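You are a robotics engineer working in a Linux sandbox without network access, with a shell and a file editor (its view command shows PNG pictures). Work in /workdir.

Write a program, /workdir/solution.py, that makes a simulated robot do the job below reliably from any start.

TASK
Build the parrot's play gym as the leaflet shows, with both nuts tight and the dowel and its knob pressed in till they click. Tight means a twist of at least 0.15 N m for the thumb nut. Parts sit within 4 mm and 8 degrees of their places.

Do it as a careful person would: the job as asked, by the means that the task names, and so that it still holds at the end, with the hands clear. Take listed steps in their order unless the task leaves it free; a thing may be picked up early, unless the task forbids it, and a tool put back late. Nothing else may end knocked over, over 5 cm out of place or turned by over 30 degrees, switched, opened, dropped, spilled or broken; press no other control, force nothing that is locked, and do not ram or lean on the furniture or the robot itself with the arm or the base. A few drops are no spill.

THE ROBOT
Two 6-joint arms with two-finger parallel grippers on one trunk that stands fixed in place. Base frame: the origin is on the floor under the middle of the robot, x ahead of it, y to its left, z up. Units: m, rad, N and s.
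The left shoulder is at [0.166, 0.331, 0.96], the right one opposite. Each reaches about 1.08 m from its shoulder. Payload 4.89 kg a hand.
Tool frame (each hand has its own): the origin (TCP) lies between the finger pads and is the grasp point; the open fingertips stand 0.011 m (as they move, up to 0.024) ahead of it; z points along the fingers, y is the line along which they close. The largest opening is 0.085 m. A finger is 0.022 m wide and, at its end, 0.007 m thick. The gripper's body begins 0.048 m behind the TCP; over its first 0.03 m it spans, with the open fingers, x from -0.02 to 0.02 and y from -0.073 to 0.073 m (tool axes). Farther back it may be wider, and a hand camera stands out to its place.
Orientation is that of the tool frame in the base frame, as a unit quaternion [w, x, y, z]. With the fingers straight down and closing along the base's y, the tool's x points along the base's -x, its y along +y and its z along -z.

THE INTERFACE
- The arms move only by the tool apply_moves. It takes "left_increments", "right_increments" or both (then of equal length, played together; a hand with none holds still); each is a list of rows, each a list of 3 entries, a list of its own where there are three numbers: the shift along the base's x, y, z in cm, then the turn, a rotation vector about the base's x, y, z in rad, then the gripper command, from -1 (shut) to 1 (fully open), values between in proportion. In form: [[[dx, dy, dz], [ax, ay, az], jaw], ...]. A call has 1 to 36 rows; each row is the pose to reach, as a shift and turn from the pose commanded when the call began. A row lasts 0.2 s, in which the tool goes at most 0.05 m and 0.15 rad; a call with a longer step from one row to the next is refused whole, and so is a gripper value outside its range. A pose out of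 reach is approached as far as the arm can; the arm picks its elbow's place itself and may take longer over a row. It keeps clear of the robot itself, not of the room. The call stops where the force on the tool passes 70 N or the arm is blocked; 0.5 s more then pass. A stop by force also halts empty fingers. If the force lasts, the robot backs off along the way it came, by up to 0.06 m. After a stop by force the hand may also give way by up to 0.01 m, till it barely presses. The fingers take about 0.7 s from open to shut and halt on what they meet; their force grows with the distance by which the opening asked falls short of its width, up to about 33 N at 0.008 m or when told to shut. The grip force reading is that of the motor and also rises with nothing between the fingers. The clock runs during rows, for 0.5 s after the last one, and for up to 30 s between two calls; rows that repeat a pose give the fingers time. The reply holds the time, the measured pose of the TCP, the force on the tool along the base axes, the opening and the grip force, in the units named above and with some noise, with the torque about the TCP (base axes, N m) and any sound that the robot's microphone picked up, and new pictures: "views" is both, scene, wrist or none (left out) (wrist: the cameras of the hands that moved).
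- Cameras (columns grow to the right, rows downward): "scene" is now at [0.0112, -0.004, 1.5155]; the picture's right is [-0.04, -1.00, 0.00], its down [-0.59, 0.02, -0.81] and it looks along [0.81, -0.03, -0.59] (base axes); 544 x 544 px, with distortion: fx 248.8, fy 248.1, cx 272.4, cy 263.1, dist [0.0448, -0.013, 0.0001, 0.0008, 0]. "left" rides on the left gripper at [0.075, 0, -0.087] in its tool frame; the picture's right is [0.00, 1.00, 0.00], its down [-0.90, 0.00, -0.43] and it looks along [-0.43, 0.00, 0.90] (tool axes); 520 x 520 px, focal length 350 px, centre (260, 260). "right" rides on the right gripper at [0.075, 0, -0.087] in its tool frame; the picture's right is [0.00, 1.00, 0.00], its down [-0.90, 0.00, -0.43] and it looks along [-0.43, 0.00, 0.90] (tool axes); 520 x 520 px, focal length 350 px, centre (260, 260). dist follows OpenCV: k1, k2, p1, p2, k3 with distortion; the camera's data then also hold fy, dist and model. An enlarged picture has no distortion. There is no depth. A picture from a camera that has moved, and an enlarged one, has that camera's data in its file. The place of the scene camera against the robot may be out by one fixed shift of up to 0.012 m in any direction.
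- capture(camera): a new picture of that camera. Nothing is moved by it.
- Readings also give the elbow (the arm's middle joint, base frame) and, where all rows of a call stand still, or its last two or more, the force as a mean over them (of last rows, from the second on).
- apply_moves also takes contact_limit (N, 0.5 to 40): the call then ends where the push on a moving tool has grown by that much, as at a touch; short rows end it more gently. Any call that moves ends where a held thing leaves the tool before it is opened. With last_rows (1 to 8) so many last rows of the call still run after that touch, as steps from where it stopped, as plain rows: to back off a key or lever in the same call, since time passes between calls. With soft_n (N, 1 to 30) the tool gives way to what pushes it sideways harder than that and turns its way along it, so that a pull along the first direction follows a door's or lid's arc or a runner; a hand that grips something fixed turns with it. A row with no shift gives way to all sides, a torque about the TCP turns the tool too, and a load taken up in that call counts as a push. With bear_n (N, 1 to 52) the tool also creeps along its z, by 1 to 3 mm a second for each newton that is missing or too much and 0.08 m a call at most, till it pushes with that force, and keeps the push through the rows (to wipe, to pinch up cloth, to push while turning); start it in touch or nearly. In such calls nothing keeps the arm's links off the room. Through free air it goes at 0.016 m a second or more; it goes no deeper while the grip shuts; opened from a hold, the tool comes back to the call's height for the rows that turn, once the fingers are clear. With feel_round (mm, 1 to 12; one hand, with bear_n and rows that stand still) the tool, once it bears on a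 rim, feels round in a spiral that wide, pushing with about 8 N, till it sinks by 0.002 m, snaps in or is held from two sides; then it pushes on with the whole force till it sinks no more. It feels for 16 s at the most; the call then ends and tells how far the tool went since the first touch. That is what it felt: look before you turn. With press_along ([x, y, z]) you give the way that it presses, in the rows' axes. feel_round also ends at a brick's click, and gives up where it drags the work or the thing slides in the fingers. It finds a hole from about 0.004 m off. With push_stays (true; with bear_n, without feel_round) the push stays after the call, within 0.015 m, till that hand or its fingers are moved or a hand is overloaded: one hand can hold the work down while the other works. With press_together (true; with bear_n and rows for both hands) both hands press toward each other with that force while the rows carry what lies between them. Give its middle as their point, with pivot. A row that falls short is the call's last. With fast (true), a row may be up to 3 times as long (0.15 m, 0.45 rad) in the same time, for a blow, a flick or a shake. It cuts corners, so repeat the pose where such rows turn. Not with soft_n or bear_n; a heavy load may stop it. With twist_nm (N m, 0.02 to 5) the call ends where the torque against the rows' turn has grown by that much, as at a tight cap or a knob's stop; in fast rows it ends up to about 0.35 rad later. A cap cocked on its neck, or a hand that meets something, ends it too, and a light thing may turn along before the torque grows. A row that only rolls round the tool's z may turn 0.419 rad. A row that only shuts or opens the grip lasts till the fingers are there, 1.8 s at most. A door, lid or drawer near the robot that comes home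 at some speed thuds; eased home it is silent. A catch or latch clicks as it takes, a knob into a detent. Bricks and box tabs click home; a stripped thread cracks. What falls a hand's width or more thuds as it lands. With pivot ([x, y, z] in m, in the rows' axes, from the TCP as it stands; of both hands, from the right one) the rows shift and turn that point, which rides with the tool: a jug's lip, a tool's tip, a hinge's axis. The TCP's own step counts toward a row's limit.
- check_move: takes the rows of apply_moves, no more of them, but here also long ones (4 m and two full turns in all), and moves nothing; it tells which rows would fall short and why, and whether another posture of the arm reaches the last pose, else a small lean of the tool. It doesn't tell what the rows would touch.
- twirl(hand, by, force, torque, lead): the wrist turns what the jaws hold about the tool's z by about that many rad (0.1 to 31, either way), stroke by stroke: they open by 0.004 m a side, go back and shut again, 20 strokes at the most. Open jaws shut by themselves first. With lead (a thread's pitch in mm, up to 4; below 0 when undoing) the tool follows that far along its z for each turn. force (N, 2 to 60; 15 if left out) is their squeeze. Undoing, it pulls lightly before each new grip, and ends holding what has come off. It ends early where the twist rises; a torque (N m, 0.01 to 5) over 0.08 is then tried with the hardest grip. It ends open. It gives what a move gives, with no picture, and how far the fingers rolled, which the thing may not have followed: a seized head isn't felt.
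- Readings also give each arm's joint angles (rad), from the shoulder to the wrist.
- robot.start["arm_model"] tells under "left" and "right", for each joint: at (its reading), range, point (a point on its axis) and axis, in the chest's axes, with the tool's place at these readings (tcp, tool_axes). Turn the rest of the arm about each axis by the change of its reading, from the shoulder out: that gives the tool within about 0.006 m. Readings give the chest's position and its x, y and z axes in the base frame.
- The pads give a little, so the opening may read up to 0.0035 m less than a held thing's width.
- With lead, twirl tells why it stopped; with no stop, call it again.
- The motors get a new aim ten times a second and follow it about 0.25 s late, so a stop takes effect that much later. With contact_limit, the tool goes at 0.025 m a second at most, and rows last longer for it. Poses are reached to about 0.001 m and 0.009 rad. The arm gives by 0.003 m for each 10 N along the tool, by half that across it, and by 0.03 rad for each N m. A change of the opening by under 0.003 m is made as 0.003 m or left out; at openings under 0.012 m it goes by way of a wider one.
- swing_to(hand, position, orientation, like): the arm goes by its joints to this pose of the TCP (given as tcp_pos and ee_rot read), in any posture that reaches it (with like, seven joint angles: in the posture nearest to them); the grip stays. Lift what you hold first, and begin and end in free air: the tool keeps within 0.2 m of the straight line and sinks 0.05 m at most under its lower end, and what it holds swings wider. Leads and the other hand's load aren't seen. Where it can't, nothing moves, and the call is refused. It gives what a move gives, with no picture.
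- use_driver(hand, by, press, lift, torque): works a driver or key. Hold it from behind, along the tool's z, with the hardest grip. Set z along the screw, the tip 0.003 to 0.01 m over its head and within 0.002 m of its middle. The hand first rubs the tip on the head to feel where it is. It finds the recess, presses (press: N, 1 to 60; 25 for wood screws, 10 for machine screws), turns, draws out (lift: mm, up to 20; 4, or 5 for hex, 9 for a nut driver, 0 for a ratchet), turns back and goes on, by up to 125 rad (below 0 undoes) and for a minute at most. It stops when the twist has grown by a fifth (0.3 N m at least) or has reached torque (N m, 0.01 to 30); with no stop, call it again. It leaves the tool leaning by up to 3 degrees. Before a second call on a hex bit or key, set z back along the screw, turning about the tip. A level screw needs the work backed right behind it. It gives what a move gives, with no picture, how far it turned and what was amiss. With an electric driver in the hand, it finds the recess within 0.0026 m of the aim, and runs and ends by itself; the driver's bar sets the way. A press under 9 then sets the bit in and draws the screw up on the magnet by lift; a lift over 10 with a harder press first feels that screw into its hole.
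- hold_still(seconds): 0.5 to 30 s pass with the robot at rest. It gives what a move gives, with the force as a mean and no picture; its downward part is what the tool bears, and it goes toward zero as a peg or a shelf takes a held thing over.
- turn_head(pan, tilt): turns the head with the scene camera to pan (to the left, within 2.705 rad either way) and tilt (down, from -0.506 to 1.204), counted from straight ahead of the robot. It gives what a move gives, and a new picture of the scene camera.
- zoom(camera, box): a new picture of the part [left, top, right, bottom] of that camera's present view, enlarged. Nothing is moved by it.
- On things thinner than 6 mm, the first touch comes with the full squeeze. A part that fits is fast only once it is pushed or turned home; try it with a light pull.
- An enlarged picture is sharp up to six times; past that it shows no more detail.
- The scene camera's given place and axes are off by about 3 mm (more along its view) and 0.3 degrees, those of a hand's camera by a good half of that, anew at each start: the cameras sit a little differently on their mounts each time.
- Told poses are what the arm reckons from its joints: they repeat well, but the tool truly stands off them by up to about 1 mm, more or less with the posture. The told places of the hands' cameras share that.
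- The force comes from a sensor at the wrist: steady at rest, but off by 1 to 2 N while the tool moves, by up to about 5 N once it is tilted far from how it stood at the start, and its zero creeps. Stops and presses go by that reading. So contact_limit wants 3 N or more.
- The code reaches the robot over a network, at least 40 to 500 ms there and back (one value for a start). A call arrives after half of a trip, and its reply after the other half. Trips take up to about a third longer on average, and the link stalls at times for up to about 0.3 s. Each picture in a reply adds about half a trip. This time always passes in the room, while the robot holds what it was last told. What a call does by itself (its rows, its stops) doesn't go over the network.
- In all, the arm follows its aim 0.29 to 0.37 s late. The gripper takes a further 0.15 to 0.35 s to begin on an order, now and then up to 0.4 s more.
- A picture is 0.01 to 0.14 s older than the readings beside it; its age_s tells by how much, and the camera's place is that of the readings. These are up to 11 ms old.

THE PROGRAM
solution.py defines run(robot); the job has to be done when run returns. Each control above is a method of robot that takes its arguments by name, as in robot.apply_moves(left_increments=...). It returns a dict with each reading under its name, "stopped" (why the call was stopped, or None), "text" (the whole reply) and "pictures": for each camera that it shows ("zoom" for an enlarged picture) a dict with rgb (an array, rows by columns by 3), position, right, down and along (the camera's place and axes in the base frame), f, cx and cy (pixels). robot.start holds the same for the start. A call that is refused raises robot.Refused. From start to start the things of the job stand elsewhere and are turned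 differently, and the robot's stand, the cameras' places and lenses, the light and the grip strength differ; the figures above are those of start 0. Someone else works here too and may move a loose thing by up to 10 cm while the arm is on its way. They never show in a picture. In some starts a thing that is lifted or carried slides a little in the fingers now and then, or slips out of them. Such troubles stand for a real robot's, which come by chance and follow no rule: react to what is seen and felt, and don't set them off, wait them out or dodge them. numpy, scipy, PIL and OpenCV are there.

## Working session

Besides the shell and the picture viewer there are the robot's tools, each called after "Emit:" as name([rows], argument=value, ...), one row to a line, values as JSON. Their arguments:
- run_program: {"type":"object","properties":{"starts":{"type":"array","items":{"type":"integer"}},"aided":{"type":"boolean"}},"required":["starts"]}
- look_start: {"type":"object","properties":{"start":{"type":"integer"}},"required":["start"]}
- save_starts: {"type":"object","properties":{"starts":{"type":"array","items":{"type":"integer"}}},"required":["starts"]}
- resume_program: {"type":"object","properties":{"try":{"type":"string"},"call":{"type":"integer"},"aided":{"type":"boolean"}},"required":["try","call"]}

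Start 0 reads:
time_s: 0.0
left_tcp_pos: [0.4045, 0.6221, 1.0473]
left_ee_rot: [0.0, 0.001, 1.0, 0.001]
left_wrist_force: [0.0, 0.0, 0.0]
left_wrist_torque: [0.0, 0.0, 0.0]
left_opening: 0.0852
left_grip_force: 0.0
left_joint angles: [-0.873, -0.255, 0.0, 2.037, 1.782, 1.573, -0.873]
left_elbow: [-0.004, 0.333, 1.3711]
right_tcp_pos: [0.5867, -0.1683, 0.9899]
right_ee_rot: [-0.001, 0.0, 1.0, 0.0]
right_wrist_force: [0.0, 0.0, 0.0]
right_wrist_torque: [0.0, 0.0, 0.0]
right_opening: 0.0852
right_grip_force: 0.0
right_joint angles: [0.215, 0.244, 0.0, 1.693, 1.936, 1.571, 0.213]
right_elbow: [0.1591, -0.391, 1.372]
chest position: [0.0, 0.0002, 0.9599]
chest axes: [[1.0, -0.0004, 0.0], [0.0004, 1.0, 0.0], [0.0, 0.0, 1.0]]
head pan, tilt: [-0.042, 0.627]
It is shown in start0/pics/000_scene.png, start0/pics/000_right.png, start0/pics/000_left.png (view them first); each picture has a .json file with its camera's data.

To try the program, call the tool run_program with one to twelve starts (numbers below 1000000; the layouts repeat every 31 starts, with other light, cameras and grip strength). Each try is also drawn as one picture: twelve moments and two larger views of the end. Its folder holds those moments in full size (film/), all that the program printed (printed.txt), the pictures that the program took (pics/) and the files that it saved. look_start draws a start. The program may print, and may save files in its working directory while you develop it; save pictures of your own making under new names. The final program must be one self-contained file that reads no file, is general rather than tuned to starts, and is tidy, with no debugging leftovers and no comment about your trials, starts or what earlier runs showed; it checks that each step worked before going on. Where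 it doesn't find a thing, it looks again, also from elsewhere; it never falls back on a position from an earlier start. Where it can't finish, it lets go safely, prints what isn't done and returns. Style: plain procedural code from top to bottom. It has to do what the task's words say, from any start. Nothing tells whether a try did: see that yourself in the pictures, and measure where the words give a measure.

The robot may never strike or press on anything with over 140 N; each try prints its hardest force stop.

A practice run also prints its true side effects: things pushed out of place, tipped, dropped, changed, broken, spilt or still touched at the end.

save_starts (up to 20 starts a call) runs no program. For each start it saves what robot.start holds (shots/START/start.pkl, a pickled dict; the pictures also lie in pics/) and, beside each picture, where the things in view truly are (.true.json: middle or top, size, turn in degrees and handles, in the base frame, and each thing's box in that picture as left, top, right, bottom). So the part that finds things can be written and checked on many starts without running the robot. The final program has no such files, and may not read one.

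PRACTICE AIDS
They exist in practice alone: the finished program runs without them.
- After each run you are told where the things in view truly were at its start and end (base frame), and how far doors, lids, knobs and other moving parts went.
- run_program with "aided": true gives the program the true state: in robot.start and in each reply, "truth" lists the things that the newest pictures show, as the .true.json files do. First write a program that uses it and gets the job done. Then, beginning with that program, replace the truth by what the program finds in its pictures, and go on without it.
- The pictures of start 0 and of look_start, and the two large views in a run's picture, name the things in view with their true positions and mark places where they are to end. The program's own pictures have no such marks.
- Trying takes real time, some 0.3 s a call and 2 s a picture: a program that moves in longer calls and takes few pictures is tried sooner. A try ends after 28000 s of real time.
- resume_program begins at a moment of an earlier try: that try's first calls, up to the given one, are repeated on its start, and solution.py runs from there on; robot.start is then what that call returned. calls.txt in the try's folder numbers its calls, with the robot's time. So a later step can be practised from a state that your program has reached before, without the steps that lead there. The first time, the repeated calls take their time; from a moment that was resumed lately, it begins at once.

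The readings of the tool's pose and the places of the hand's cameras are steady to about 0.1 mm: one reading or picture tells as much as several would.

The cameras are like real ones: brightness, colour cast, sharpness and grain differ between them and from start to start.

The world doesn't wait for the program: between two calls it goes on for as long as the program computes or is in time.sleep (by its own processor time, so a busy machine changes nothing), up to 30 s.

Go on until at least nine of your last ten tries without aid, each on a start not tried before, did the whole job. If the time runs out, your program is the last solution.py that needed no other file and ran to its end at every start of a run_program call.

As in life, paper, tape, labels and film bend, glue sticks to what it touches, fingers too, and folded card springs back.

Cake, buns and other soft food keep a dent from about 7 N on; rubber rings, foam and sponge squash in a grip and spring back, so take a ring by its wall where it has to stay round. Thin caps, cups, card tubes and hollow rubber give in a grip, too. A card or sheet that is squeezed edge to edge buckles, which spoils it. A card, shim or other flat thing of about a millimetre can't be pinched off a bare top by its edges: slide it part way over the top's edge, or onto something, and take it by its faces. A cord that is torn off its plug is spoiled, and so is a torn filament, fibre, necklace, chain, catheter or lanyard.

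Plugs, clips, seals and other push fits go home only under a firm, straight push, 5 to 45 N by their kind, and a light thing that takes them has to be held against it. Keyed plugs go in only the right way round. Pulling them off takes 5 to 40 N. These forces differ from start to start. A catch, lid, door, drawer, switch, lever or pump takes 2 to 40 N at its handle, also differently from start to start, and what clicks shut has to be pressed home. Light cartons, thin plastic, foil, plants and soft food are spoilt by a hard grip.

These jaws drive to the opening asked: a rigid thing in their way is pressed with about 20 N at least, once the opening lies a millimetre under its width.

```bash
cd /workdir; ls -laR . | head -50; cat start0/pics/*.json; nproc; python3 -c "import cv2, numpy, scipy; print(cv2.__version__, numpy.__version__, scipy.__version__)"
```

```text
.:
total 16
drwxr-xr-x  4 agent agent 4096 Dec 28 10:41 .
drwxr-xr-x 22 root  root  4096 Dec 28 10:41 ..
drwxr-xr-x  2 agent agent 4096 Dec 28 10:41 pics
drwxr-xr-x  3 agent agent 4096 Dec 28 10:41 start0

./pics:
total 8
drwxr-xr-x 2 agent agent 4096 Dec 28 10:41 .
drwxr-xr-x 4 agent agent 4096 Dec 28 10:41 ..

./start0:
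total 12
drwxr-xr-x 3 agent agent 4096 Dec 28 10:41 .
drwxr-xr-x 4 agent agent 4096 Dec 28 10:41 ..
drwxr-xr-x 2 agent agent 4096 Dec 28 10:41 pics

./start0/pics:
total 1144
drwxr-xr-x 2 agent agent   4096 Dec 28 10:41 .
drwxr-xr-x 3 agent agent   4096 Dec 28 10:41 ..
-rw-r--r-- 1 agent agent    196 Jan  1  1970 000_left.json
-rw-r--r-- 1 agent agent 408864 Jan  1  1970 000_left.png
-rw-r--r-- 1 agent agent    197 Jan  1  1970 000_right.json
-rw-r--r-- 1 agent agent 337330 Jan  1  1970 000_right.png
-rw-r--r-- 1 agent agent    273 Jan  1  1970 000_scene.json
-rw-r--r-- 1 agent agent 399343 Jan  1  1970 000_scene.png
{"position": [0.3293, 0.6215, 1.1341], "right": [0.0018, 1.0, 0.0003], "down": [0.9027, -0.0018, 0.4302], "along": [0.4302, -0.0005, -0.9027], "f": 349.5, "cx": 260.0, "cy": 260.0, "age_s": 0.034}{"position": [0.5118, -0.1688, 1.0776], "right": [-0.0003, 1.0, -0.0019], "down": [0.9029, 0.001, 0.4297], "along": [0.4297, -0.0016, -0.9029], "f": 349.5, "cx": 260.0, "cy": 260.0, "age_s": 0.029}{"position": [0.0112, -0.004, 1.5155], "right": [-0.0416, -0.9991, 0.0], "down": [-0.586, 0.0244, -0.81], "along": [0.8093, -0.0337, -0.5865], "f": 248.8, "cx": 272.4, "cy": 263.1, "fy": 248.1, "dist": [0.0448, -0.013, 0.0001, 0.0008, 0], "model": "radial", "age_s": 0.041}2
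4.12.0 2.3.5 1.16.1
```

View /workdir/start0/pics/000_scene.png

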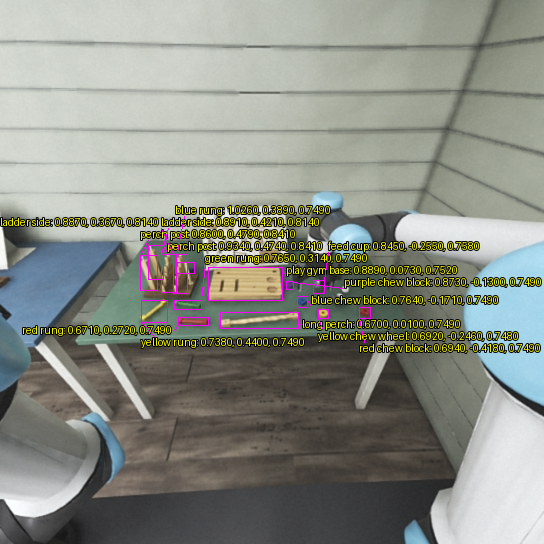

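View /workdir/start0/pics/000_right.png

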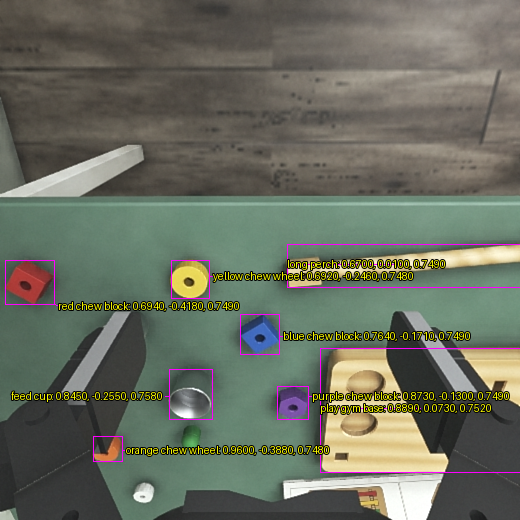

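View /workdir/start0/pics/000_left.png

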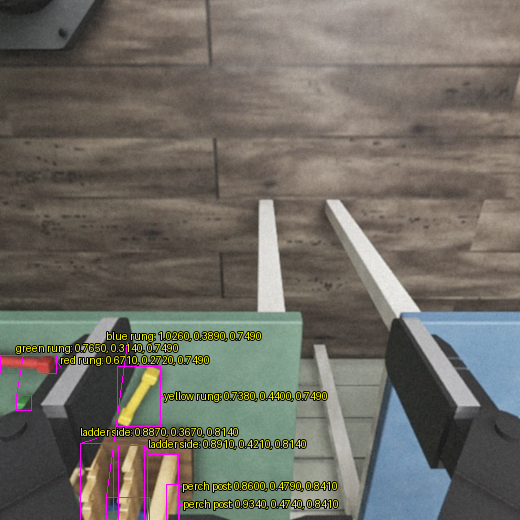

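Emit:
save_starts(starts=[0,1,2,3,4,5,6,7,8,9,10,11,12,13,14,15,16,17,18,19])

```text
shots/0: start.pkl, pics/000_scene.true.json, pics/000_right.true.json, pics/000_left.true.json
shots/1: start.pkl, pics/000_scene.true.json, pics/000_right.true.json, pics/000_left.true.json
shots/2: start.pkl, pics/000_scene.true.json, pics/000_right.true.json, pics/000_left.true.json
shots/3: start.pkl, pics/000_scene.true.json, pics/000_right.true.json, pics/000_left.true.json
shots/4: start.pkl, pics/000_scene.true.json, pics/000_right.true.json, pics/000_left.true.json
shots/5: start.pkl, pics/000_scene.true.json, pics/000_right.true.json, pics/000_left.true.json
shots/6: start.pkl, pics/000_scene.true.json, pics/000_right.true.json, pics/000_left.true.json
shots/7: start.pkl, pics/000_scene.true.json, pics/000_right.true.json, pics/000_left.true.json
shots/8: start.pkl, pics/000_scene.true.json, pics/000_right.true.json, pics/000_left.true.json
shots/9: start.pkl, pics/000_scene.true.json, pics/000_right.true.json, pics/000_left.true.json
shots/10: start.pkl, pics/000_scene.true.json, pics/000_right.true.json, pics/000_left.true.json
shots/11: start.pkl, pics/000_scene.true.json, pics/000_right.true.json, pics/000_left.true.json
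shots/12: start.pkl, pics/000_scene.true.json, pics/000_right.true.json, pics/000_left.true.json
shots/13: start.pkl, pics/000_scene.true.json, pics/000_right.true.json, pics/000_left.true.json
shots/14: start.pkl, pics/000_scene.true.json, pics/000_right.true.json, pics/000_left.true.json
shots/15: start.pkl, pics/000_scene.true.json, pics/000_right.true.json, pics/000_left.true.json
shots/16: start.pkl, pics/000_scene.true.json, pics/000_right.true.json, pics/000_left.true.json
shots/17: start.pkl, pics/000_scene.true.json, pics/000_right.true.json, pics/000_left.true.json
shots/18: start.pkl, pics/000_scene.true.json, pics/000_right.true.json, pics/000_left.true.json
shots/19: start.pkl, pics/000_scene.true.json, pics/000_right.true.json, pics/000_left.true.json
```

Emit:
look_start(start=1)

```text
time_s: 0.0
left_tcp_pos: [0.7216, 0.3135, 0.9914]
left_ee_rot: [0.0, 0.001, 1.0, 0.0]
left_wrist_force: [0.0, 0.0, 0.0]
left_wrist_torque: [0.0, 0.0, 0.0]
left_opening: 0.0851
left_grip_force: 0.1
left_joint angles: [-0.042, 0.438, 0.0, 1.419, 1.857, 1.571, -0.044]
left_elbow: [0.2408, 0.4209, 1.3449]
right_tcp_pos: [0.6395, -0.2702, 1.0482]
right_ee_rot: [0.0, 0.001, 1.0, 0.0]
right_wrist_force: [0.0, 0.0, 0.0]
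right_wrist_torque: [0.0, 0.0, 0.0]
right_opening: 0.0851
right_grip_force: 0.1
right_joint angles: [0.028, 0.237, 0.0, 1.545, 1.784, 1.571, 0.028]
right_elbow: [0.16, -0.41, 1.3728]
chest position: [-0.0, 0.0, 0.9601]
chest axes: [[1.0, -0.0004, 0.0], [0.0004, 1.0, 0.0], [0.0, 0.0, 1.0]]
head pan, tilt: [0.106, 0.759]
pictures: runs/002_start1/pics/000_scene.png, runs/002_start1/pics/000_right.png, runs/002_start1/pics/000_left.png
```

```bash
cd /workdir; cat shots/0/pics/000_scene.true.json; echo; cat shots/0/pics/000_right.true.json; echo; python3 -c "
import pickle
s=pickle.load(open('shots/0/start.pkl','rb'))
for k,v in s.items():
    if k=='pictures':
        for c,p in v.items(): print(c,{a:(b if a!='rgb' else b.shape) for a,b in p.items()})
    else: print(k,v)
"
```

```text
{"time_s": 0.0, "things": [{"name": "play gym base", "centre": [0.889, 0.073, 0.752], "size": [0.32, 0.2, 0.025], "yaw": -90.0, "tilt": 0, "foot_top_z": [0.74, 0.765], "box": [208, 267, 282, 300]}, {"name": "perch post", "centre": [0.86, 0.479, 0.841], "size": [0.022, 0.022, 0.193], "yaw": -94.0, "tilt": 0, "foot_top_z": [0.745, 0.938], "box": [140, 255, 157, 290]}, {"name": "perch post", "centre": [0.934, 0.474, 0.841], "size": [0.022, 0.022, 0.193], "yaw": -94.0, "tilt": 0, "foot_top_z": [0.745, 0.938], "box": [148, 245, 163, 279]}, {"name": "long perch", "centre": [0.67, 0.01, 0.749], "size": [0.304, 0.024, 0.018], "yaw": -84.0, "tilt": 0, "foot_top_z": [0.74, 0.758], "box": [220, 312, 298, 328]}, {"name": "ladder side", "centre": [0.891, 0.421, 0.814], "size": [0.012, 0.128, 0.13], "yaw": -94.0, "tilt": 0, "foot_top_z": [0.749, 0.879], "box": [161, 254, 176, 292]}, {"name": "ladder side", "centre": [0.887, 0.367, 0.814], "size": [0.012, 0.128, 0.13], "yaw": -94.0, "tilt": 0, "foot_top_z":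 [0.749, 0.879], "box": [173, 254, 187, 293]}, {"name": "red rung", "centre": [0.671, 0.272, 0.749], "size": [0.113, 0.019, 0.019], "yaw": -95.0, "tilt": 0, "foot_top_z": [0.74, 0.759], "box": [178, 317, 208, 325]}, {"name": "yellow rung", "centre": [0.738, 0.44, 0.749], "size": [0.113, 0.019, 0.019], "yaw": -31.0, "tilt": 0, "foot_top_z": [0.74, 0.759], "box": [141, 300, 167, 322]}, {"name": "green rung", "centre": [0.765, 0.314, 0.749], "size": [0.113, 0.019, 0.019], "yaw": -103.0, "tilt": 0, "foot_top_z": [0.74, 0.759], "box": [174, 300, 201, 309]}, {"name": "blue rung", "centre": [1.026, 0.389, 0.749], "size": [0.113, 0.019, 0.019], "yaw": -122.0, "tilt": 0, "foot_top_z": [0.74, 0.759], "box": [175, 262, 194, 273]}, {"name": "blue chew block", "centre": [0.764, -0.171, 0.749], "size": [0.032, 0.032, 0.018], "yaw": 35.0, "tilt": 0, "foot_top_z": [0.74, 0.758], "box": [297, 296, 307, 307]}, {"name": "orange chew wheel", "centre": [0.96, -0.388, 0.748], "size": [0.038, 0.038, 0.016], "yaw": -40.0, "tilt": 0, "foot_top_z": [0.74, 0.756]}, {"name": "purple chew block", "centre": [0.873, -0.13, 0.749], "size": [0.04, 0.035, 0.018], "yaw": -68.0, "tilt": 0, "foot_top_z": [0.74, 0.758], "box": [286, 281, 293, 289]}, {"name": "yellow chew wheel", "centre": [0.692, -0.246, 0.748], "size": [0.038, 0.038, 0.016], "yaw": -127.0, "tilt": 0, "foot_top_z": [0.74, 0.756], "box": [318, 309, 328, 318]}, {"name": "red chew block", "centre": [0.694, -0.418, 0.749], "size": [0.032, 0.032, 0.018], "yaw": -127.0, "tilt": 0, "foot_top_z": [0.74, 0.758], "box": [359, 307, 370, 318]}, {"name": "feed cup", "centre": [0.845, -0.255, 0.758], "size": [0.05, 0.05, 0.036], "yaw": 152.0, "tilt": 0, "foot_top_z": [0.74, 0.776], "box": [313, 280, 324, 293]}]}
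{"time_s": 0.0, "things": [{"name": "play gym base", "centre": [0.889, 0.073, 0.752], "size": [0.32, 0.2, 0.025], "yaw": -90.0, "tilt": 0, "foot_top_z": [0.74, 0.765], "box": [320, 348, 520, 472]}, {"name": "perch post", "centre": [0.86, 0.479, 0.841], "size": [0.022, 0.022, 0.193], "yaw": -94.0, "tilt": 0, "foot_top_z": [0.745, 0.938]}, {"name": "perch post", "centre": [0.934, 0.474, 0.841], "size": [0.022, 0.022, 0.193], "yaw": -94.0, "tilt": 0, "foot_top_z": [0.745, 0.938]}, {"name": "long perch", "centre": [0.67, 0.01, 0.749], "size": [0.304, 0.024, 0.018], "yaw": -84.0, "tilt": 0, "foot_top_z": [0.74, 0.758], "box": [287, 244, 520, 287]}, {"name": "ladder side", "centre": [0.891, 0.421, 0.814], "size": [0.012, 0.128, 0.13], "yaw": -94.0, "tilt": 0, "foot_top_z": [0.749, 0.879]}, {"name": "ladder side", "centre": [0.887, 0.367, 0.814], "size": [0.012, 0.128, 0.13], "yaw": -94.0, "tilt": 0, "foot_top_z": [0.749, 0.879]}, {"name": "red rung", "centre": [0.671, 0.272, 0.749], "size": [0.113, 0.019, 0.019], "yaw": -95.0, "tilt": 0, "foot_top_z": [0.74, 0.759]}, {"name": "yellow rung", "centre": [0.738, 0.44, 0.749], "size": [0.113, 0.019, 0.019], "yaw": -31.0, "tilt": 0, "foot_top_z": [0.74, 0.759]}, {"name": "green rung", "centre": [0.765, 0.314, 0.749], "size": [0.113, 0.019, 0.019], "yaw": -103.0, "tilt": 0, "foot_top_z": [0.74, 0.759]}, {"name": "blue rung", "centre": [1.026, 0.389, 0.749], "size": [0.113, 0.019, 0.019], "yaw": -122.0, "tilt": 0, "foot_top_z": [0.74, 0.759]}, {"name": "blue chew block", "centre": [0.764, -0.171, 0.749], "size": [0.032, 0.032, 0.018], "yaw": 35.0, "tilt": 0, "foot_top_z": [0.74, 0.758], "box": [240, 314, 279, 354]}, {"name": "orange chew wheel", "centre": [0.96, -0.388, 0.748], "size": [0.038, 0.038, 0.016], "yaw": -40.0, "tilt": 0, "foot_top_z":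 [0.74, 0.756], "box": [93, 436, 122, 461]}, {"name": "purple chew block", "centre": [0.873, -0.13, 0.749], "size": [0.04, 0.035, 0.018], "yaw": -68.0, "tilt": 0, "foot_top_z": [0.74, 0.758], "box": [277, 386, 308, 419]}, {"name": "yellow chew wheel", "centre": [0.692, -0.246, 0.748], "size": [0.038, 0.038, 0.016], "yaw": -127.0, "tilt": 0, "foot_top_z": [0.74, 0.756], "box": [171, 260, 209, 298]}, {"name": "red chew block", "centre": [0.694, -0.418, 0.749], "size": [0.032, 0.032, 0.018], "yaw": -127.0, "tilt": 0, "foot_top_z": [0.74, 0.758], "box": [5, 260, 54, 304]}, {"name": "feed cup", "centre": [0.845, -0.255, 0.758], "size": [0.05, 0.05, 0.036], "yaw": 152.0, "tilt": 0, "foot_top_z": [0.74, 0.776], "box": [169, 369, 212, 419]}]}
stopped None
text time_s: 0.0
left_tcp_pos: [0.4045, 0.6221, 1.0473]
left_ee_rot: [0.0, 0.001, 1.0, 0.001]
left_wrist_force: [0.0, 0.0, 0.0]
left_wrist_torque: [0.0, 0.0, 0.0]
left_opening: 0.0852
left_grip_force: 0.0
left_joint angles: [-0.873, -0.255, 0.0, 2.037, 1.782, 1.573, -0.873]
left_elbow: [-0.004, 0.333, 1.3711]
right_tcp_pos: [0.5867, -0.1683, 0.9899]
right_ee_rot: [-0.001, 0.0, 1.0, 0.0]
right_wrist_force: [0.0, 0.0, 0.0]
right_wrist_torque: [0.0, 0.0, 0.0]
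right_opening: 0.0852
right_grip_force: 0.0
right_joint angles: [0.215, 0.244, 0.0, 1.693, 1.936, 1.571, 0.213]
right_elbow: [0.1591, -0.391, 1.372]
chest position: [0.0, 0.0002, 0.9599]
chest axes: [[1.0, -0.0004, 0.0], [0.0004, 1.0, 0.0], [0.0, 0.0, 1.0]]
head pan, tilt: [-0.042, 0.627]
time_s 0.0
left_tcp_pos [0.4045, 0.6221, 1.0473]
left_ee_rot [0.0, 0.001, 1.0, 0.001]
left_wrist_force [0.0, 0.0, 0.0]
left_wrist_torque [0.0, 0.0, 0.0]
left_opening 0.0852
left_grip_force 0.0
left_joint angles [-0.873, -0.255, 0.0, 2.037, 1.782, 1.573, -0.873]
left_elbow [-0.004, 0.333, 1.3711]
right_tcp_pos [0.5867, -0.1683, 0.9899]
right_ee_rot [-0.001, 0.0, 1.0, 0.0]
right_wrist_force [0.0, 0.0, 0.0]
right_wrist_torque [0.0, 0.0, 0.0]
right_opening 0.0852
right_grip_force 0.0
right_joint angles [0.215, 0.244, 0.0, 1.693, 1.936, 1.571, 0.213]
right_elbow [0.1591, -0.391, 1.372]
chest position [0.0, 0.0002, 0.9599]
chest axes [[1.0, -0.0004, 0.0], [0.0004, 1.0, 0.0], [0.0, 0.0, 1.0]]
head pan, tilt [-0.042, 0.627]
scene {'position': array([ 0.0112, -0.004 ,  1.5155]), 'right': array([-0.0416, -0.9991,  0.    ]), 'down': array([-0.586 ,  0.0244, -0.81  ]), 'along': array([ 0.8093, -0.0337, -0.5865]), 'f': 248.8, 'cx': 272.4, 'cy': 263.1, 'fy': 248.1, 'dist': array([ 0.0448, -0.013 ,  0.0001,  0.0008,  0.    ]), 'model': 'radial', 'age_s': 0.041, 'rgb': (544, 544, 3)}
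right {'position': array([ 0.5118, -0.1688,  1.0776]), 'right': array([-3.0e-04,  1.0e+00, -1.9e-03]), 'down': array([0.9029, 0.001 , 0.4297]), 'along': array([ 0.4297, -0.0016, -0.9029]), 'f': 349.5, 'cx': 260.0, 'cy': 260.0, 'age_s': 0.029, 'rgb': (520, 520, 3)}
left {'position': array([0.3293, 0.6215, 1.1341]), 'right': array([1.8e-03, 1.0e+00, 3.0e-04]), 'down': array([ 0.9027, -0.0018,  0.4302]), 'along': array([ 4.302e-01, -5.000e-04, -9.027e-01]), 'f': 349.5, 'cx': 260.0, 'cy': 260.0, 'age_s': 0.034, 'rgb': (520, 520, 3)}
arm_model {'left': {'at': [-0.87249, -0.25534, 0.0, 2.0361, 1.78146, 1.57219, -0.87354], 'range': [[-2.96706, 2.96706], [-1.65806, 1.95477], [0.0, 0.0], [0.03491, 2.86234], [-1.15192, 4.76475], [-2.96706, 2.96706], [-3.05433, 3.05433]], 'point': [[0.06, 0.42, 0.0], [0.1657, 0.3313, 0.0], [0.1657, 0.3313, 0.0], [-0.0037, 0.3333, 0.4112], [0.2428, 0.6269, 0.3295], [0.3401, 0.5452, 0.3295], [0.4044, 0.622, 0.2296]], 'axis': [[0.0, 0.0, -1.0], [-0.7659, 0.643, 0.0], [0.0, 0.0, 0.0], [-0.7659, 0.643, 0.0], [0.7659, -0.643, 0.0], [0.643, 0.7659, 0.0008], [0.0006, -0.0015, 1.0]], 'slides': [False, False, False, False, False, False, False], 'tcp': [0.4043, 0.6222, 0.0875], 'tool_axes': [[-1.0, 0.0011, 0.0006], [0.0011, 1.0, 0.0015], [-0.0006, 0.0015, -1.0]]}, 'right': {'at': [0.21468, 0.24365, 0.0, 1.69314, 1.93557, 1.57132, 0.21345], 'range': [[-2.96706, 2.96706], [-1.65806, 1.95477], [0.0, 0.0], [0.03491, 2.86234], [-1.15192, 4.76475], [-2.96706, 2.96706], [-3.05433, 3.05433]], 'point': [[0.06, -0.42, 0.0], [0.0306, -0.2852, 0.0], [0.0306, -0.2852, 0.0], [0.1587, -0.3913, 0.4124], [0.5163, -0.3134, 0.2722], [0.4893, -0.1893, 0.2722], [0.5869, -0.1681, 0.1721]], 'axis': [[0.0, 0.0, 1.0], [-0.2129, 0.9771, 0.0], [0.0, 0.0, 0.0], [-0.2129, 0.9771, 0.0], [0.2129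, -0.9771, 0.0], [-0.9771, -0.2129, 0.0012], [-0.0011, -0.0007, -1.0]], 'slides': [False, False, False, False, False, False, False], 'tcp': [0.5868, -0.1682, 0.03], 'tool_axes': [[-1.0, -0.0012, 0.0011], [-0.0012, 1.0, -0.0007], [-0.0011, -0.0007, -1.0]]}}
```

View /workdir/runs/002_start1/pics/000_scene.png

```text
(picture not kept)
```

```bash
cd /workdir; cat > solution.py <<'EOF'
import numpy as np
def run(robot):
    r=robot.zoom(camera="scene", box=[230,165,320,255]); print(r["text"]); 
    print({k:v for k,v in r["pictures"]["zoom"].items() if k!="rgb"}, r["pictures"]["zoom"]["rgb"].shape)
    robot.zoom(camera="scene", box=[235,220,325,310])
    robot.zoom(camera="scene", box=[160,205,250,295])
    robot.zoom(camera="scene", box=[300,220,390,310])
    print(robot.start.get("truth"))
EOF
```

```text
(no output)
```

Emit:
run_program(starts=[1], aided=true)

```text
start 1: the program ran to its end; ended at 1 s after 4 calls; force stops 0; side effects: none; picture: runs/003_start1/film.png
truly, at the start (base frame, m): play gym base middle [0.847, 0.06, 0.752], turned -89.0 degrees; perch post middle [0.847, 0.433, 0.841], turned -89.0 degrees; perch post middle [0.922, 0.434, 0.841], turned -89.0 degrees; long perch middle [0.694, 0.045, 0.749], turned -84.0 degrees; ladder side middle [0.883, 0.378, 0.814], turned -89.0 degrees; ladder side middle [0.884, 0.324, 0.814], turned -89.0 degrees; red rung middle [0.717, 0.32, 0.749], turned 82.0 degrees; yellow rung middle [1.001, 0.221, 0.749], turned -78.0 degrees; green rung middle [0.855, 0.504, 0.749], turned 3.0 degrees; blue rung middle [0.677, 0.494, 0.749], turned 96.0 degrees; blue chew block middle [0.796, -0.262, 0.749], turned 8.0 degrees; orange chew wheel middle [0.647, -0.276, 0.748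], turned 28.0 degrees; purple chew block middle [0.77, -0.358, 0.749], turned 63.0 degrees; yellow chew wheel middle [0.939, -0.337, 0.748], turned -140.0 degrees; red chew block middle [1.035, -0.285, 0.749], turned -12.0 degrees; feed cup middle [0.818, -0.195, 0.758], turned 157.0 degrees
truly, at the end (base frame, m): play gym base middle [0.847, 0.06, 0.752], turned -89.0 degrees; perch post middle [0.847, 0.433, 0.841], turned -89.0 degrees; perch post middle [0.922, 0.434, 0.841], turned -89.0 degrees; long perch middle [0.694, 0.045, 0.749], turned -84.0 degrees; ladder side middle [0.883, 0.378, 0.814], turned -89.0 degrees; ladder side middle [0.884, 0.324, 0.814], turned -89.0 degrees; red rung middle [0.717, 0.32, 0.749], turned 82.0 degrees; yellow rung middle [1.001, 0.221, 0.749], turned -78.0 degrees; green rung middle [0.855, 0.504, 0.749], turned 3.0 degrees; blue rung middle [0.677, 0.494, 0.749], turned 96.0 degrees; blue chew block middle [0.796, -0.262, 0.749], turned 8.0 degrees; orange chew wheel middle [0.647, -0.276, 0.748], turned 28.0 degrees; purple chew block middle [0.77, -0.358, 0.749], turned 63.0 degrees; yellow chew wheel middle [0.939, -0.337, 0.748], turned -140.0 degrees; red chew block middle [1.035, -0.285, 0.749], turned -12.0 degrees; feed cup middle [0.818, -0.195, 0.758], turned 157.0 degrees
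 'right': array([ 0.1068, -0.9943,  0.    ]), 'down': array([-0.684 , -0.0735, -0.7258]), 'along': array([ 0.7217,  0.0775, -0.6879]), 'f': 1314.7, 'cx': 256.4, 'cy': 591.9, 'age_s': 0.042} (544, 544, 3)
[{'name': 'play gym base', 'centre': [0.847, 0.06, 0.752], 'size': [0.32, 0.2, 0.025], 'yaw': -89.0, 'tilt': 0, 'foot_top_z': [0.74, 0.765]}, {'name': 'perch post', 'centre': [0.847, 0.433, 0.841], 'size': [0.022, 0.022, 0.193], 'yaw': -89.0, 'tilt': 0, 'foot_top_z': [0.745, 0.938]}, {'name': 'perch post', 'centre': [0.922, 0.434, 0.841], 'size': [0.022, 0.022, 0.193], 'yaw': -89.0, 'tilt': 0, 'foot_top_z': [0.745, 0.938]}, {'name': 'long perch', 'centre': [0.694, 0.045, 0.749], 'size': [0.304, 0.024, 0.018], 'yaw': -84.0, 'tilt': 0, 'foot_top_z': [0.74, 0.758]}, {'name': 'ladder side', 'centre': [0.883, 0.378, 0.814], 'size': [0.012, 0.128, 0.13], 'yaw': -89.0, 'tilt': 0, 'foot_top_z': [0.749, 0.879]}, {'name': 'ladder side', 'centre': [0.884, 0.324, 0.814], 'size': [0.012, 0.128, 0.13], 'yaw': -89.0, 'tilt': 0, 'foot_top_z': [0.749, 0.879]}, {'name': 'red rung', 'centre': [0.717, 0.32, 0.749], 'size': [0.113, 0.019, 0.019], 'yaw': 82.0, 'tilt': 0, 'foot_top_z': [0.74, 0.759]}, {'name': 'yellow rung', 'centre': [1.001, 0.221, 0.749], 'size': [0.113, 0.019, 0.019], 'yaw': -78.0, 'tilt': 0, 'foot_top_z': [0.74, 0.759]}, {'name': 'green rung', 'centre': [0.855, 0.504, 0.749], 'size': [0.113, 0.019, 0.019], 'yaw': 3.0, 'tilt': 0, 'foot_top_z': [0.74, 0.759]}, {'name': 'blue rung', 'centre': [0.677, 0.494, 0.749], 'size': [0.113, 0.019, 0.019], 'yaw': 96.0, 'tilt': 0, 'foot_top_z': [0.74, 0.759]}, {'name': 'blue chew block', 'centre': [0.796, -0.262, 0.749], 'size': [0.032, 0.032, 0.018], 'yaw': 8.0, 'tilt': 0, 'foot_top_z': [0.74, 0.758]}, {'name': 'orange chew wheel', 'centre':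 [0.647, -0.276, 0.748], 'size': [0.038, 0.038, 0.016], 'yaw': 28.0, 'tilt': 0, 'foot_top_z': [0.74, 0.756]}, {'name': 'purple chew block', 'centre': [0.77, -0.358, 0.749], 'size': [0.04, 0.035, 0.018], 'yaw': 63.0, 'tilt': 0, 'foot_top_z': [0.74, 0.758]}, {'name': 'yellow chew wheel', 'centre': [0.939, -0.337, 0.748], 'size': [0.038, 0.038, 0.016], 'yaw': -140.0, 'tilt': 0, 'foot_top_z': [0.74, 0.756]}, {'name': 'red chew block', 'centre': [1.035, -0.285, 0.749], 'size': [0.032, 0.032, 0.018], 'yaw': -12.0, 'tilt': 0, 'foot_top_z': [0.74, 0.758]}, {'name': 'feed cup', 'centre': [0.818, -0.195, 0.758], 'size': [0.05, 0.05, 0.036], 'yaw': 157.0, 'tilt': 0, 'foot_top_z': [0.74, 0.776]}]
```

```bash
cd /workdir; ls -R runs/003_start1; cat runs/003_start1/calls.txt
```

```text
runs/003_start1:
calls.txt
film
film.png
pics
printed.txt
solution.py

runs/003_start1/film:
00_0s.png
01_0s.png
02_0s.png
03_0s.png
04_0s.png
05_0s.png
06_1s.png
07_1s.png
08_1s.png
09_1s.png
10_1s.png
11_1s.png

runs/003_start1/pics:
000_left.json
000_left.png
000_right.json
000_right.png
000_scene.json
000_scene.png
001_zoom.json
001_zoom.png
002_zoom.json
002_zoom.png
003_zoom.json
003_zoom.png
004_zoom.json
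004_zoom.png
1 0.1 s zoom
2 0.4 s zoom
3 0.6 s zoom
4 0.8 s zoom
```

View /workdir/runs/003_start1/pics/001_zoom.png

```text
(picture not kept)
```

View /workdir/runs/003_start1/pics/002_zoom.png

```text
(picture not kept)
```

View /workdir/runs/003_start1/pics/003_zoom.png

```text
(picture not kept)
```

View /workdir/runs/003_start1/pics/004_zoom.png

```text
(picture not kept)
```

View /workdir/runs/003_start1/film.png

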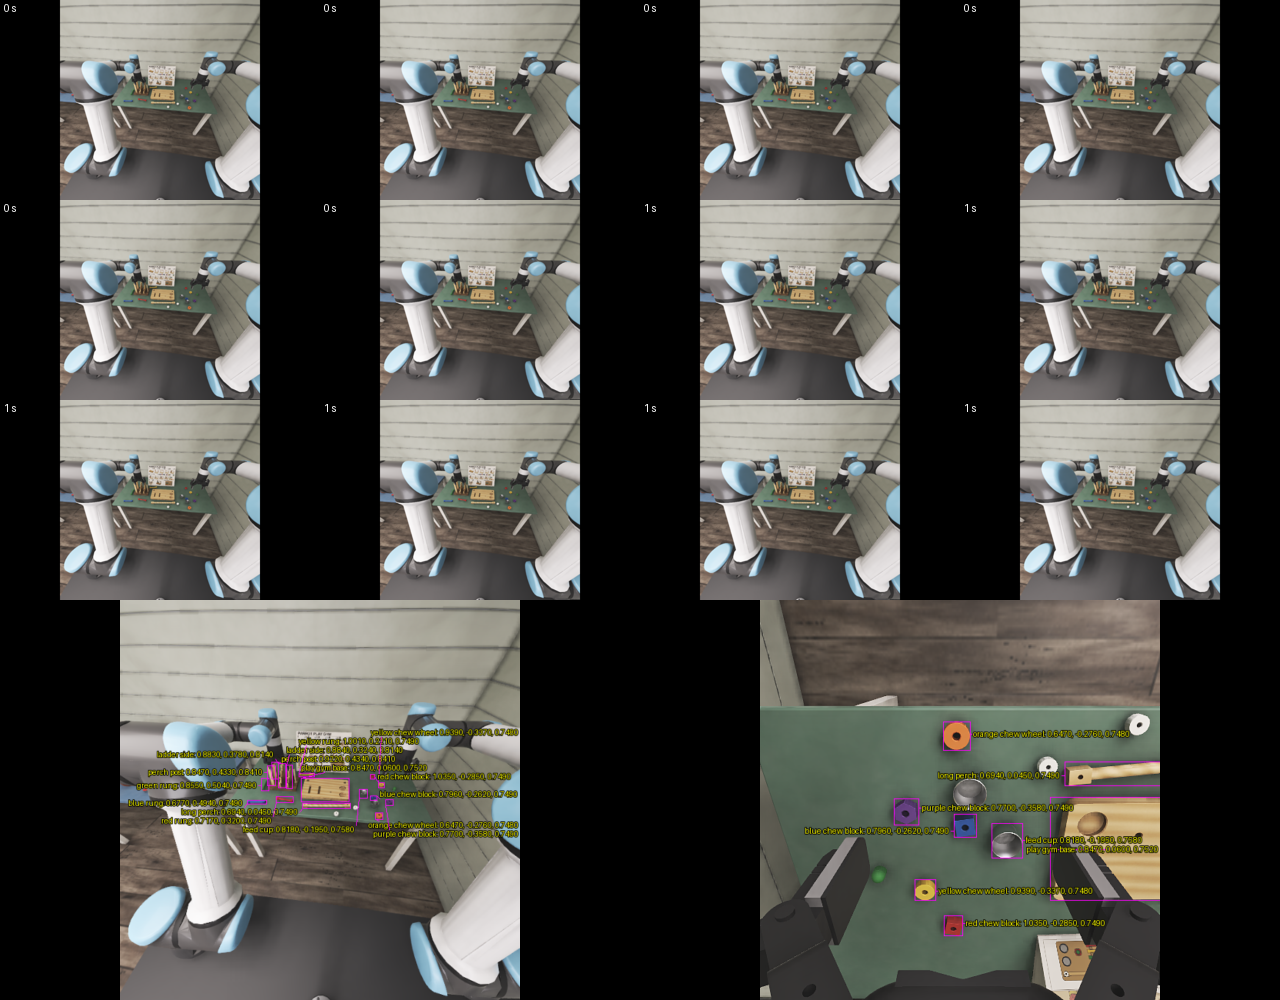

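```bash
cd /workdir; mkdir -p dev; cat > dev/m1.py <<'EOF'
import pickle, numpy as np, cv2, json
ims=[]
for s in range(20):
    st=pickle.load(open(f'shots/{s}/start.pkl','rb'))
    p=st['pictures']['scene']
    T=json.load(open(f'shots/{s}/pics/000_scene.true.json'))['things']
    b=[t for t in T if t['name']=='play gym base'][0]
    d=np.array(b['centre'])-p['position']
    u=p['cx']+p['f']*d@p['right']/(d@p['along']); v=p['cy']+p['f']*d@p['down']/(d@p['along'])
    im=cv2.getRectSubPix(p['rgb'],(300,170),(float(u),float(v)-15))
    im=cv2.resize(im,None,fx=1.6,fy=1.6,interpolation=cv2.INTER_CUBIC)
    cv2.putText(im,str(s),(5,20),0,0.7,(255,0,0),2)
    ims.append(im)
    print(s,b['centre'],b['yaw'],b['foot_top_z'],p['position'],p['f'],st['left_tcp_pos'],st['right_tcp_pos'],st['chest position'])
M=np.vstack([np.hstack(ims[i*4:i*4+4]) for i in range(5)])
cv2.imwrite('dev/m1.png',M[...,::-1])
EOF
python3 dev/m1.py
```

```text
0 [0.889, 0.073, 0.752] -90.0 [0.74, 0.765] [ 0.0112 -0.004   1.5155] 248.8 [0.4045, 0.6221, 1.0473] [0.5867, -0.1683, 0.9899] [0.0, 0.0002, 0.9599]
1 [0.847, 0.06, 0.752] -89.0 [0.74, 0.765] [0.0048 0.0098 1.5029] 217.0 [0.7216, 0.3135, 0.9914] [0.6395, -0.2702, 1.0482] [-0.0, 0.0, 0.9601]
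2 [0.878, -0.036, 0.752] -97.0 [0.74, 0.765] [ 1.1700e-02 -5.0000e-04  1.5166e+00] 256.2 [0.6247, 0.1728, 1.0891] [0.6018, -0.3255, 1.0345] [0.0001, -0.0001, 0.9599]
3 [0.884, 0.118, 0.752] -94.0 [0.74, 0.765] [0.0073 0.0078 1.5075] 227.2 [0.5869, 0.3526, 1.0688] [0.5456, -0.1306, 1.0282] [-0.0, -0.0002, 0.96]
4 [0.861, 0.086, 0.752] -81.0 [0.74, 0.765] [0.0071 0.0079 1.507 ] 263.4 [0.6268, 0.3166, 1.0703] [0.5525, -0.228, 1.0295] [0.0, -0.0, 0.9601]
5 [0.823, -0.026, 0.752] -90.0 [0.74, 0.765] [ 0.0107 -0.009   1.5152] 246.8 [0.53, 0.1819, 1.0704] [0.5781, -0.3801, 1.004] [0.0001, 0.0001, 0.9602]
6 [0.849, 0.026, 0.752] -91.0 [0.74, 0.765] [0.003  0.0075 1.4998] 233.9 [0.7222, 0.2879, 1.0007] [0.6183, -0.2853, 1.009] [0.0, -0.0001, 0.9601]
7 [0.883, 0.07, 0.752] -93.0 [0.74, 0.765] [0.0083 0.0051 1.509 ] 224.8 [0.6694, 0.2309, 1.0157] [0.6779, -0.2668, 0.9852] [-0.0002, -0.0, 0.9601]
8 [0.874, 0.046, 0.752] -88.0 [0.74, 0.765] [0.0041 0.007  1.5016] 225.3 [0.5286, 0.1866, 1.077] [0.5737, -0.2015, 0.9892] [0.0001, -0.0001, 0.9599]
9 [0.904, 0.083, 0.752] -89.0 [0.74, 0.765] [0.0036 0.0179 1.5033] 214.5 [0.601, 0.244, 1.0189] [0.5413, -0.1443, 1.0875] [0.0, 0.0001, 0.9601]
10 [0.836, 0.065, 0.752] -92.0 [0.74, 0.765] [0.0045 0.0058 1.502 ] 281.0 [0.6516, 0.3191, 1.0609] [0.5842, -0.2562, 1.0303] [0.0001, -0.0001, 0.9602]
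11 [0.856, 0.081, 0.752] -90.0 [0.74, 0.765] [0.0081 0.0079 1.5091] 262.8 [0.5748, 0.3556, 0.9987] [0.5065, -0.2401, 1.0794] [-0.0, 0.0003, 0.96]
12 [0.851, 0.121, 0.752] -87.0 [0.74, 0.765] [0.0104 0.0133 1.5157] 277.9 [0.6775, 0.2598, 0.9874] [0.6541, -0.2951, 1.0747] [-0.0002, 0.0001, 0.96]
13 [0.855, 0.081, 0.752] -88.0 [0.74, 0.765] [0.0072 0.004  1.5068] 233.8 [0.6225, 0.2447, 1.0926] [0.5606, -0.2714, 1.0037] [-0.0, 0.0002, 0.96]
14 [0.885, 0.067, 0.752] -89.0 [0.74, 0.765] [-7.0000e-04  4.2000e-03  1.4939e+00] 216.5 [0.5372, 0.2883, 1.0926] [0.5537, -0.2559, 1.0808] [0.0001, -0.0002, 0.9599]
15 [0.855, 0.05, 0.752] -90.0 [0.74, 0.765] [0.0079 0.0033 1.5081] 227.0 [0.5232, 0.1994, 1.0659] [0.5799, -0.3251, 1.0251] [0.0002, -0.0, 0.9602]
16 [0.853, 0.015, 0.752] -100.0 [0.74, 0.765] [0.0057 0.0036 1.5039] 230.2 [0.6271, 0.2774, 1.0014] [0.5586, -0.228, 1.0411] [0.0001, 0.0001, 0.9601]
17 [0.869, -0.076, 0.752] -90.0 [0.74, 0.765] [-0.0028 -0.0019  1.4911] 277.8 [0.5467, 0.1237, 1.0639] [0.6211, -0.3033, 1.0631] [0.0001, 0.0002, 0.96]
18 [0.861, -0.052, 0.752] -83.0 [0.74, 0.765] [ 0.0111 -0.004   1.5152] 228.9 [0.6349, 0.1544, 0.9888] [0.6574, -0.4679, 0.9992] [-0.0001, 0.0, 0.9599]
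19 [0.879, 0.053, 0.752] -86.0 [0.74, 0.765] [0.0066 0.012  1.507 ] 234.1 [0.6232, 0.2777, 1.0687] [0.5663, -0.2683, 1.0185] [0.0001, -0.0, 0.9601]
```

View /workdir/dev/m1.png

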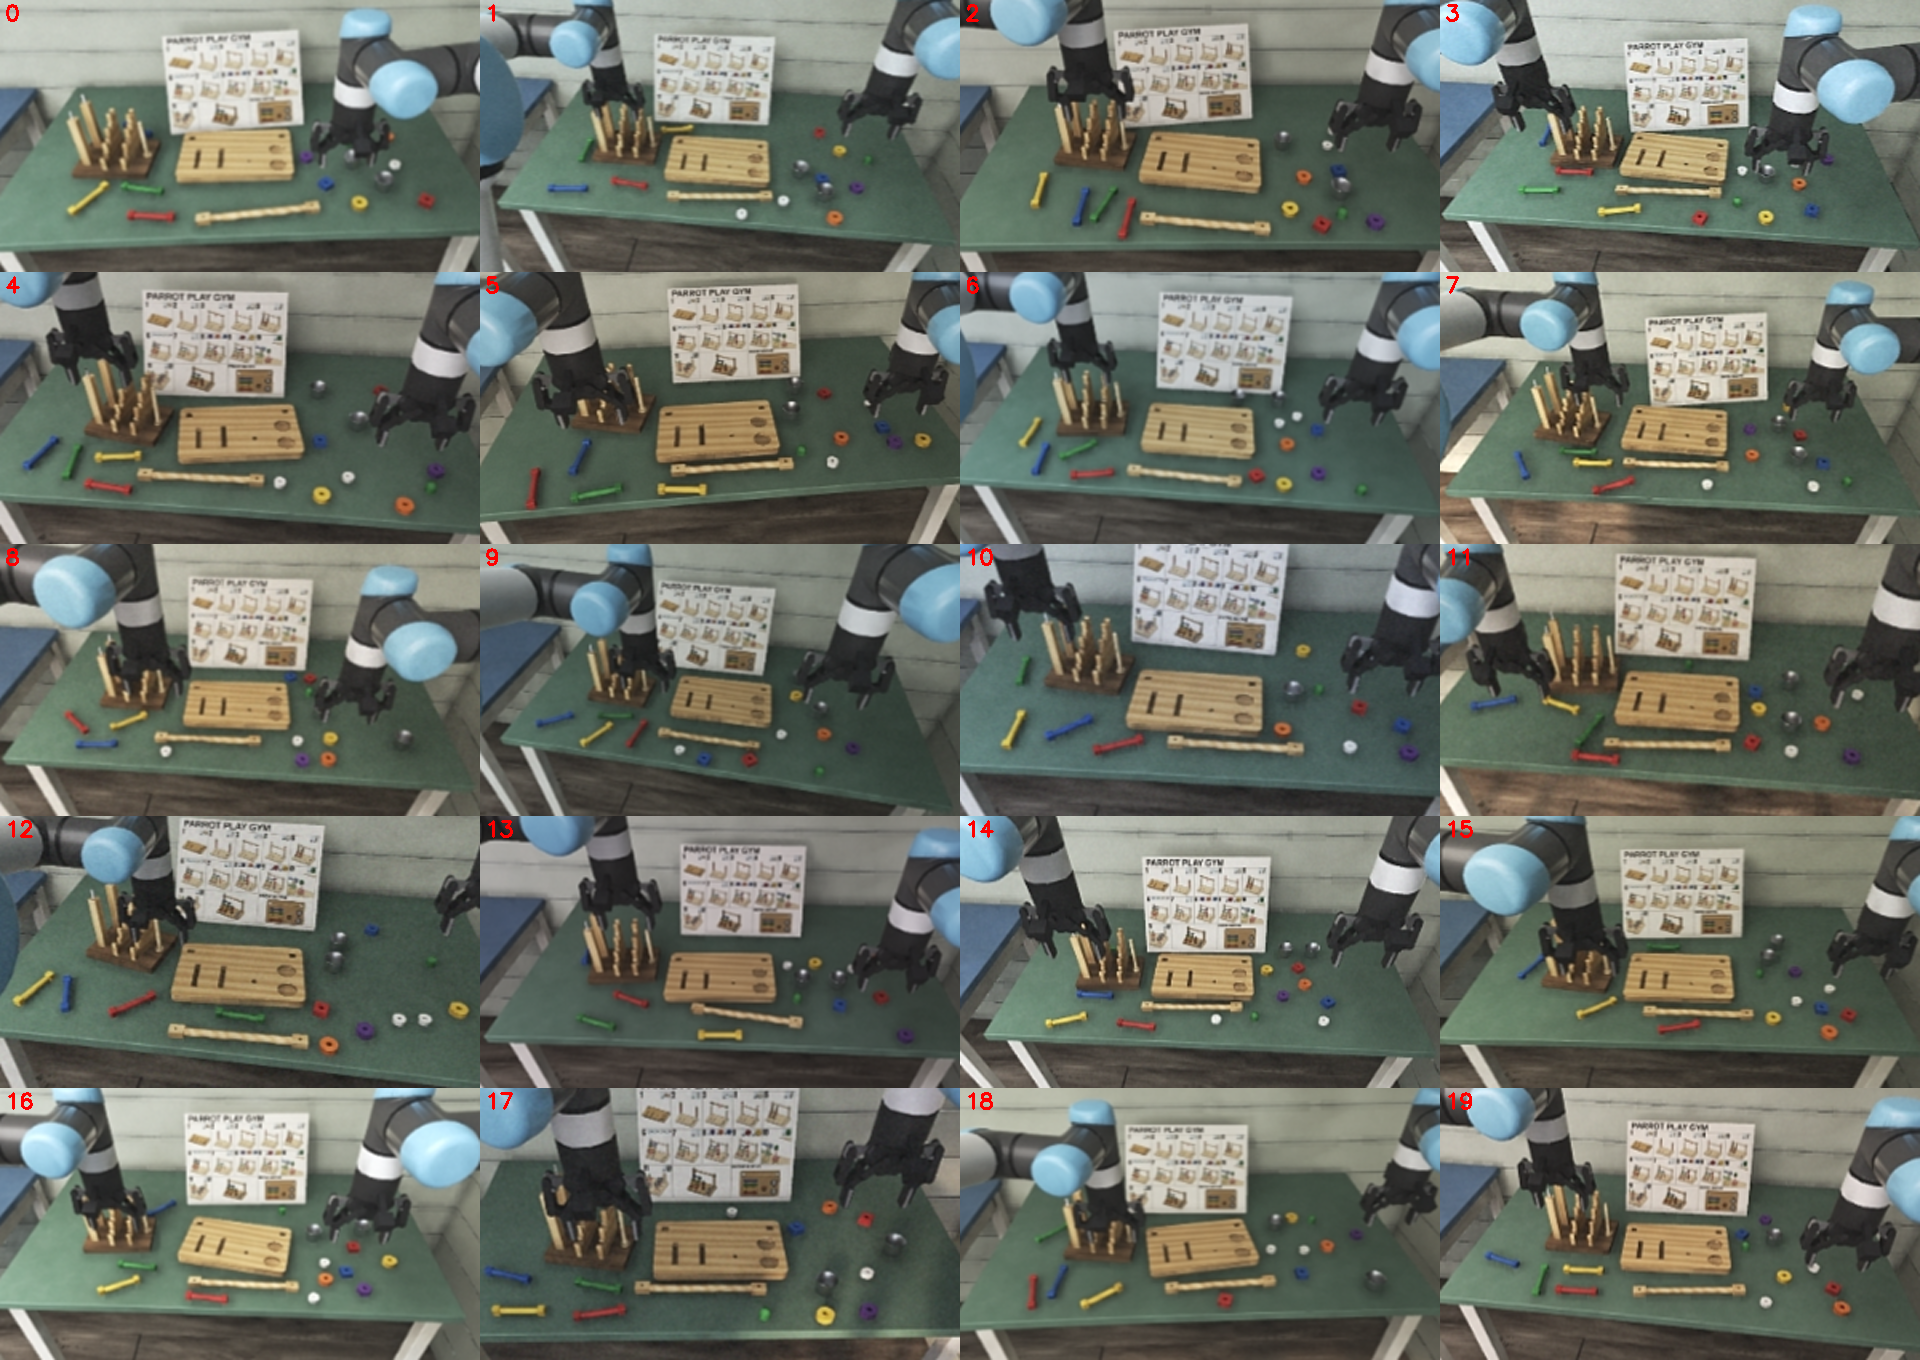

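```bash
cd /workdir; cat > dev/lib0.py <<'EOF'
import numpy as np, cv2, time
from scipy.spatial.transform import Rotation as Rot
S={}
def note(r):
    for h in ("left","right"):
        if h+"_tcp_pos" in r:
            q=r[h+"_ee_rot"]
            S[h]=(np.array(r[h+"_tcp_pos"]),Rot.from_quat([q[1],q[2],q[3],q[0]]).as_matrix())
    S["r"]=r
    return r
JAW={"left":1.0,"right":1.0}
DOWN=np.diag([-1.0,1,-1])
def ori(yaw=0,pitch=0,roll=0):
    return Rot.from_euler("z",yaw,degrees=True).as_matrix()@Rot.from_euler("y",-pitch,degrees=True).as_matrix()@Rot.from_euler("x",roll,degrees=True).as_matrix()@DOWN
def go(robot,h,p,R=None,jaw=None,step=0.04,**kw):
    if jaw is not None: JAW[h]=jaw
    while True:
        p0,R0=S[h]
        R=R0 if R is None else R
        d=np.array(p)-p0; w=Rot.from_matrix(R@R0.T).as_rotvec()
        n=max(1,int(np.ceil(max(np.linalg.norm(d)/step,np.linalg.norm(w)/0.14))))
        rows=[[list(d*100*i/n),list(w*i/n),JAW[h]] for i in range(1,min(n,35)+1)]
        rows.append(rows[-1])
        r=note(robot.apply_moves(**{h+"_increments":rows},**kw))
        if n<=35 or r["stopped"]: 
            if r["stopped"]: print("STOPPED",r["stopped"])
            return r
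def cam_at(robot,h,c,R):
    return go(robot,h,np.array(c)-R@np.array([0.075,0,-0.087]),R)
def ray(p,u,v):
    return p["along"]+p["right"]*(u-p["cx"])/p["f"]+p["down"]*(v-p["cy"])/p["f"]
def onz(p,u,v,z):
    d=ray(p,u,v); return p["position"]+d*(z-p["position"][2])/d[2]
def proj(p,X):
    d=np.array(X)-p["position"]; z=d@p["along"]
    return np.stack([p["cx"]+p["f"]*(d@p["right"])/z,p["cy"]+p["f"]*(d@p["down"])/z],-1)
def loadpic(path):
    import json
    p={k:(np.array(v) if isinstance(v,list) else v) for k,v in json.load(open(path+".json")).items()}
    p["rgb"]=cv2.imread(path+".png")[...,::-1].copy()
    return p
EOF
python3 -c "
import sys; sys.path.insert(0,'dev')
from lib0 import *
p=loadpic('runs/003_start1/pics/001_zoom')
a=onz(p,60,412,0.74);b=onz(p,488,420,0.74);print(a,b,np.linalg.norm(a-b))
for z in (0.95,1.0,1.03,1.05):
  a=onz(p,60,80,z);b=onz(p,512,92,z);print(a,b,np.linalg.norm(a-b))
"
```

```text
[1.04087748 0.3158159  0.74      ] [ 1.0725366  -0.10347386  0.74      ] 0.4204832894012453
[1.330883  0.3571952 0.95     ] [ 1.35046111 -0.10813108  0.95      ] 0.46573796362195397
[1.2109623  0.32577947 1.        ] [ 1.22876992 -0.0974663   1.        ] 0.4236202241010682
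[1.13900989 0.30693003 1.03      ] [ 1.15575521 -0.09106744  1.03      ] 0.3983495803885368
[1.09104161 0.29436373 1.05      ] [ 1.10707874 -0.08680153  1.05      ] 0.3815024845801825
```

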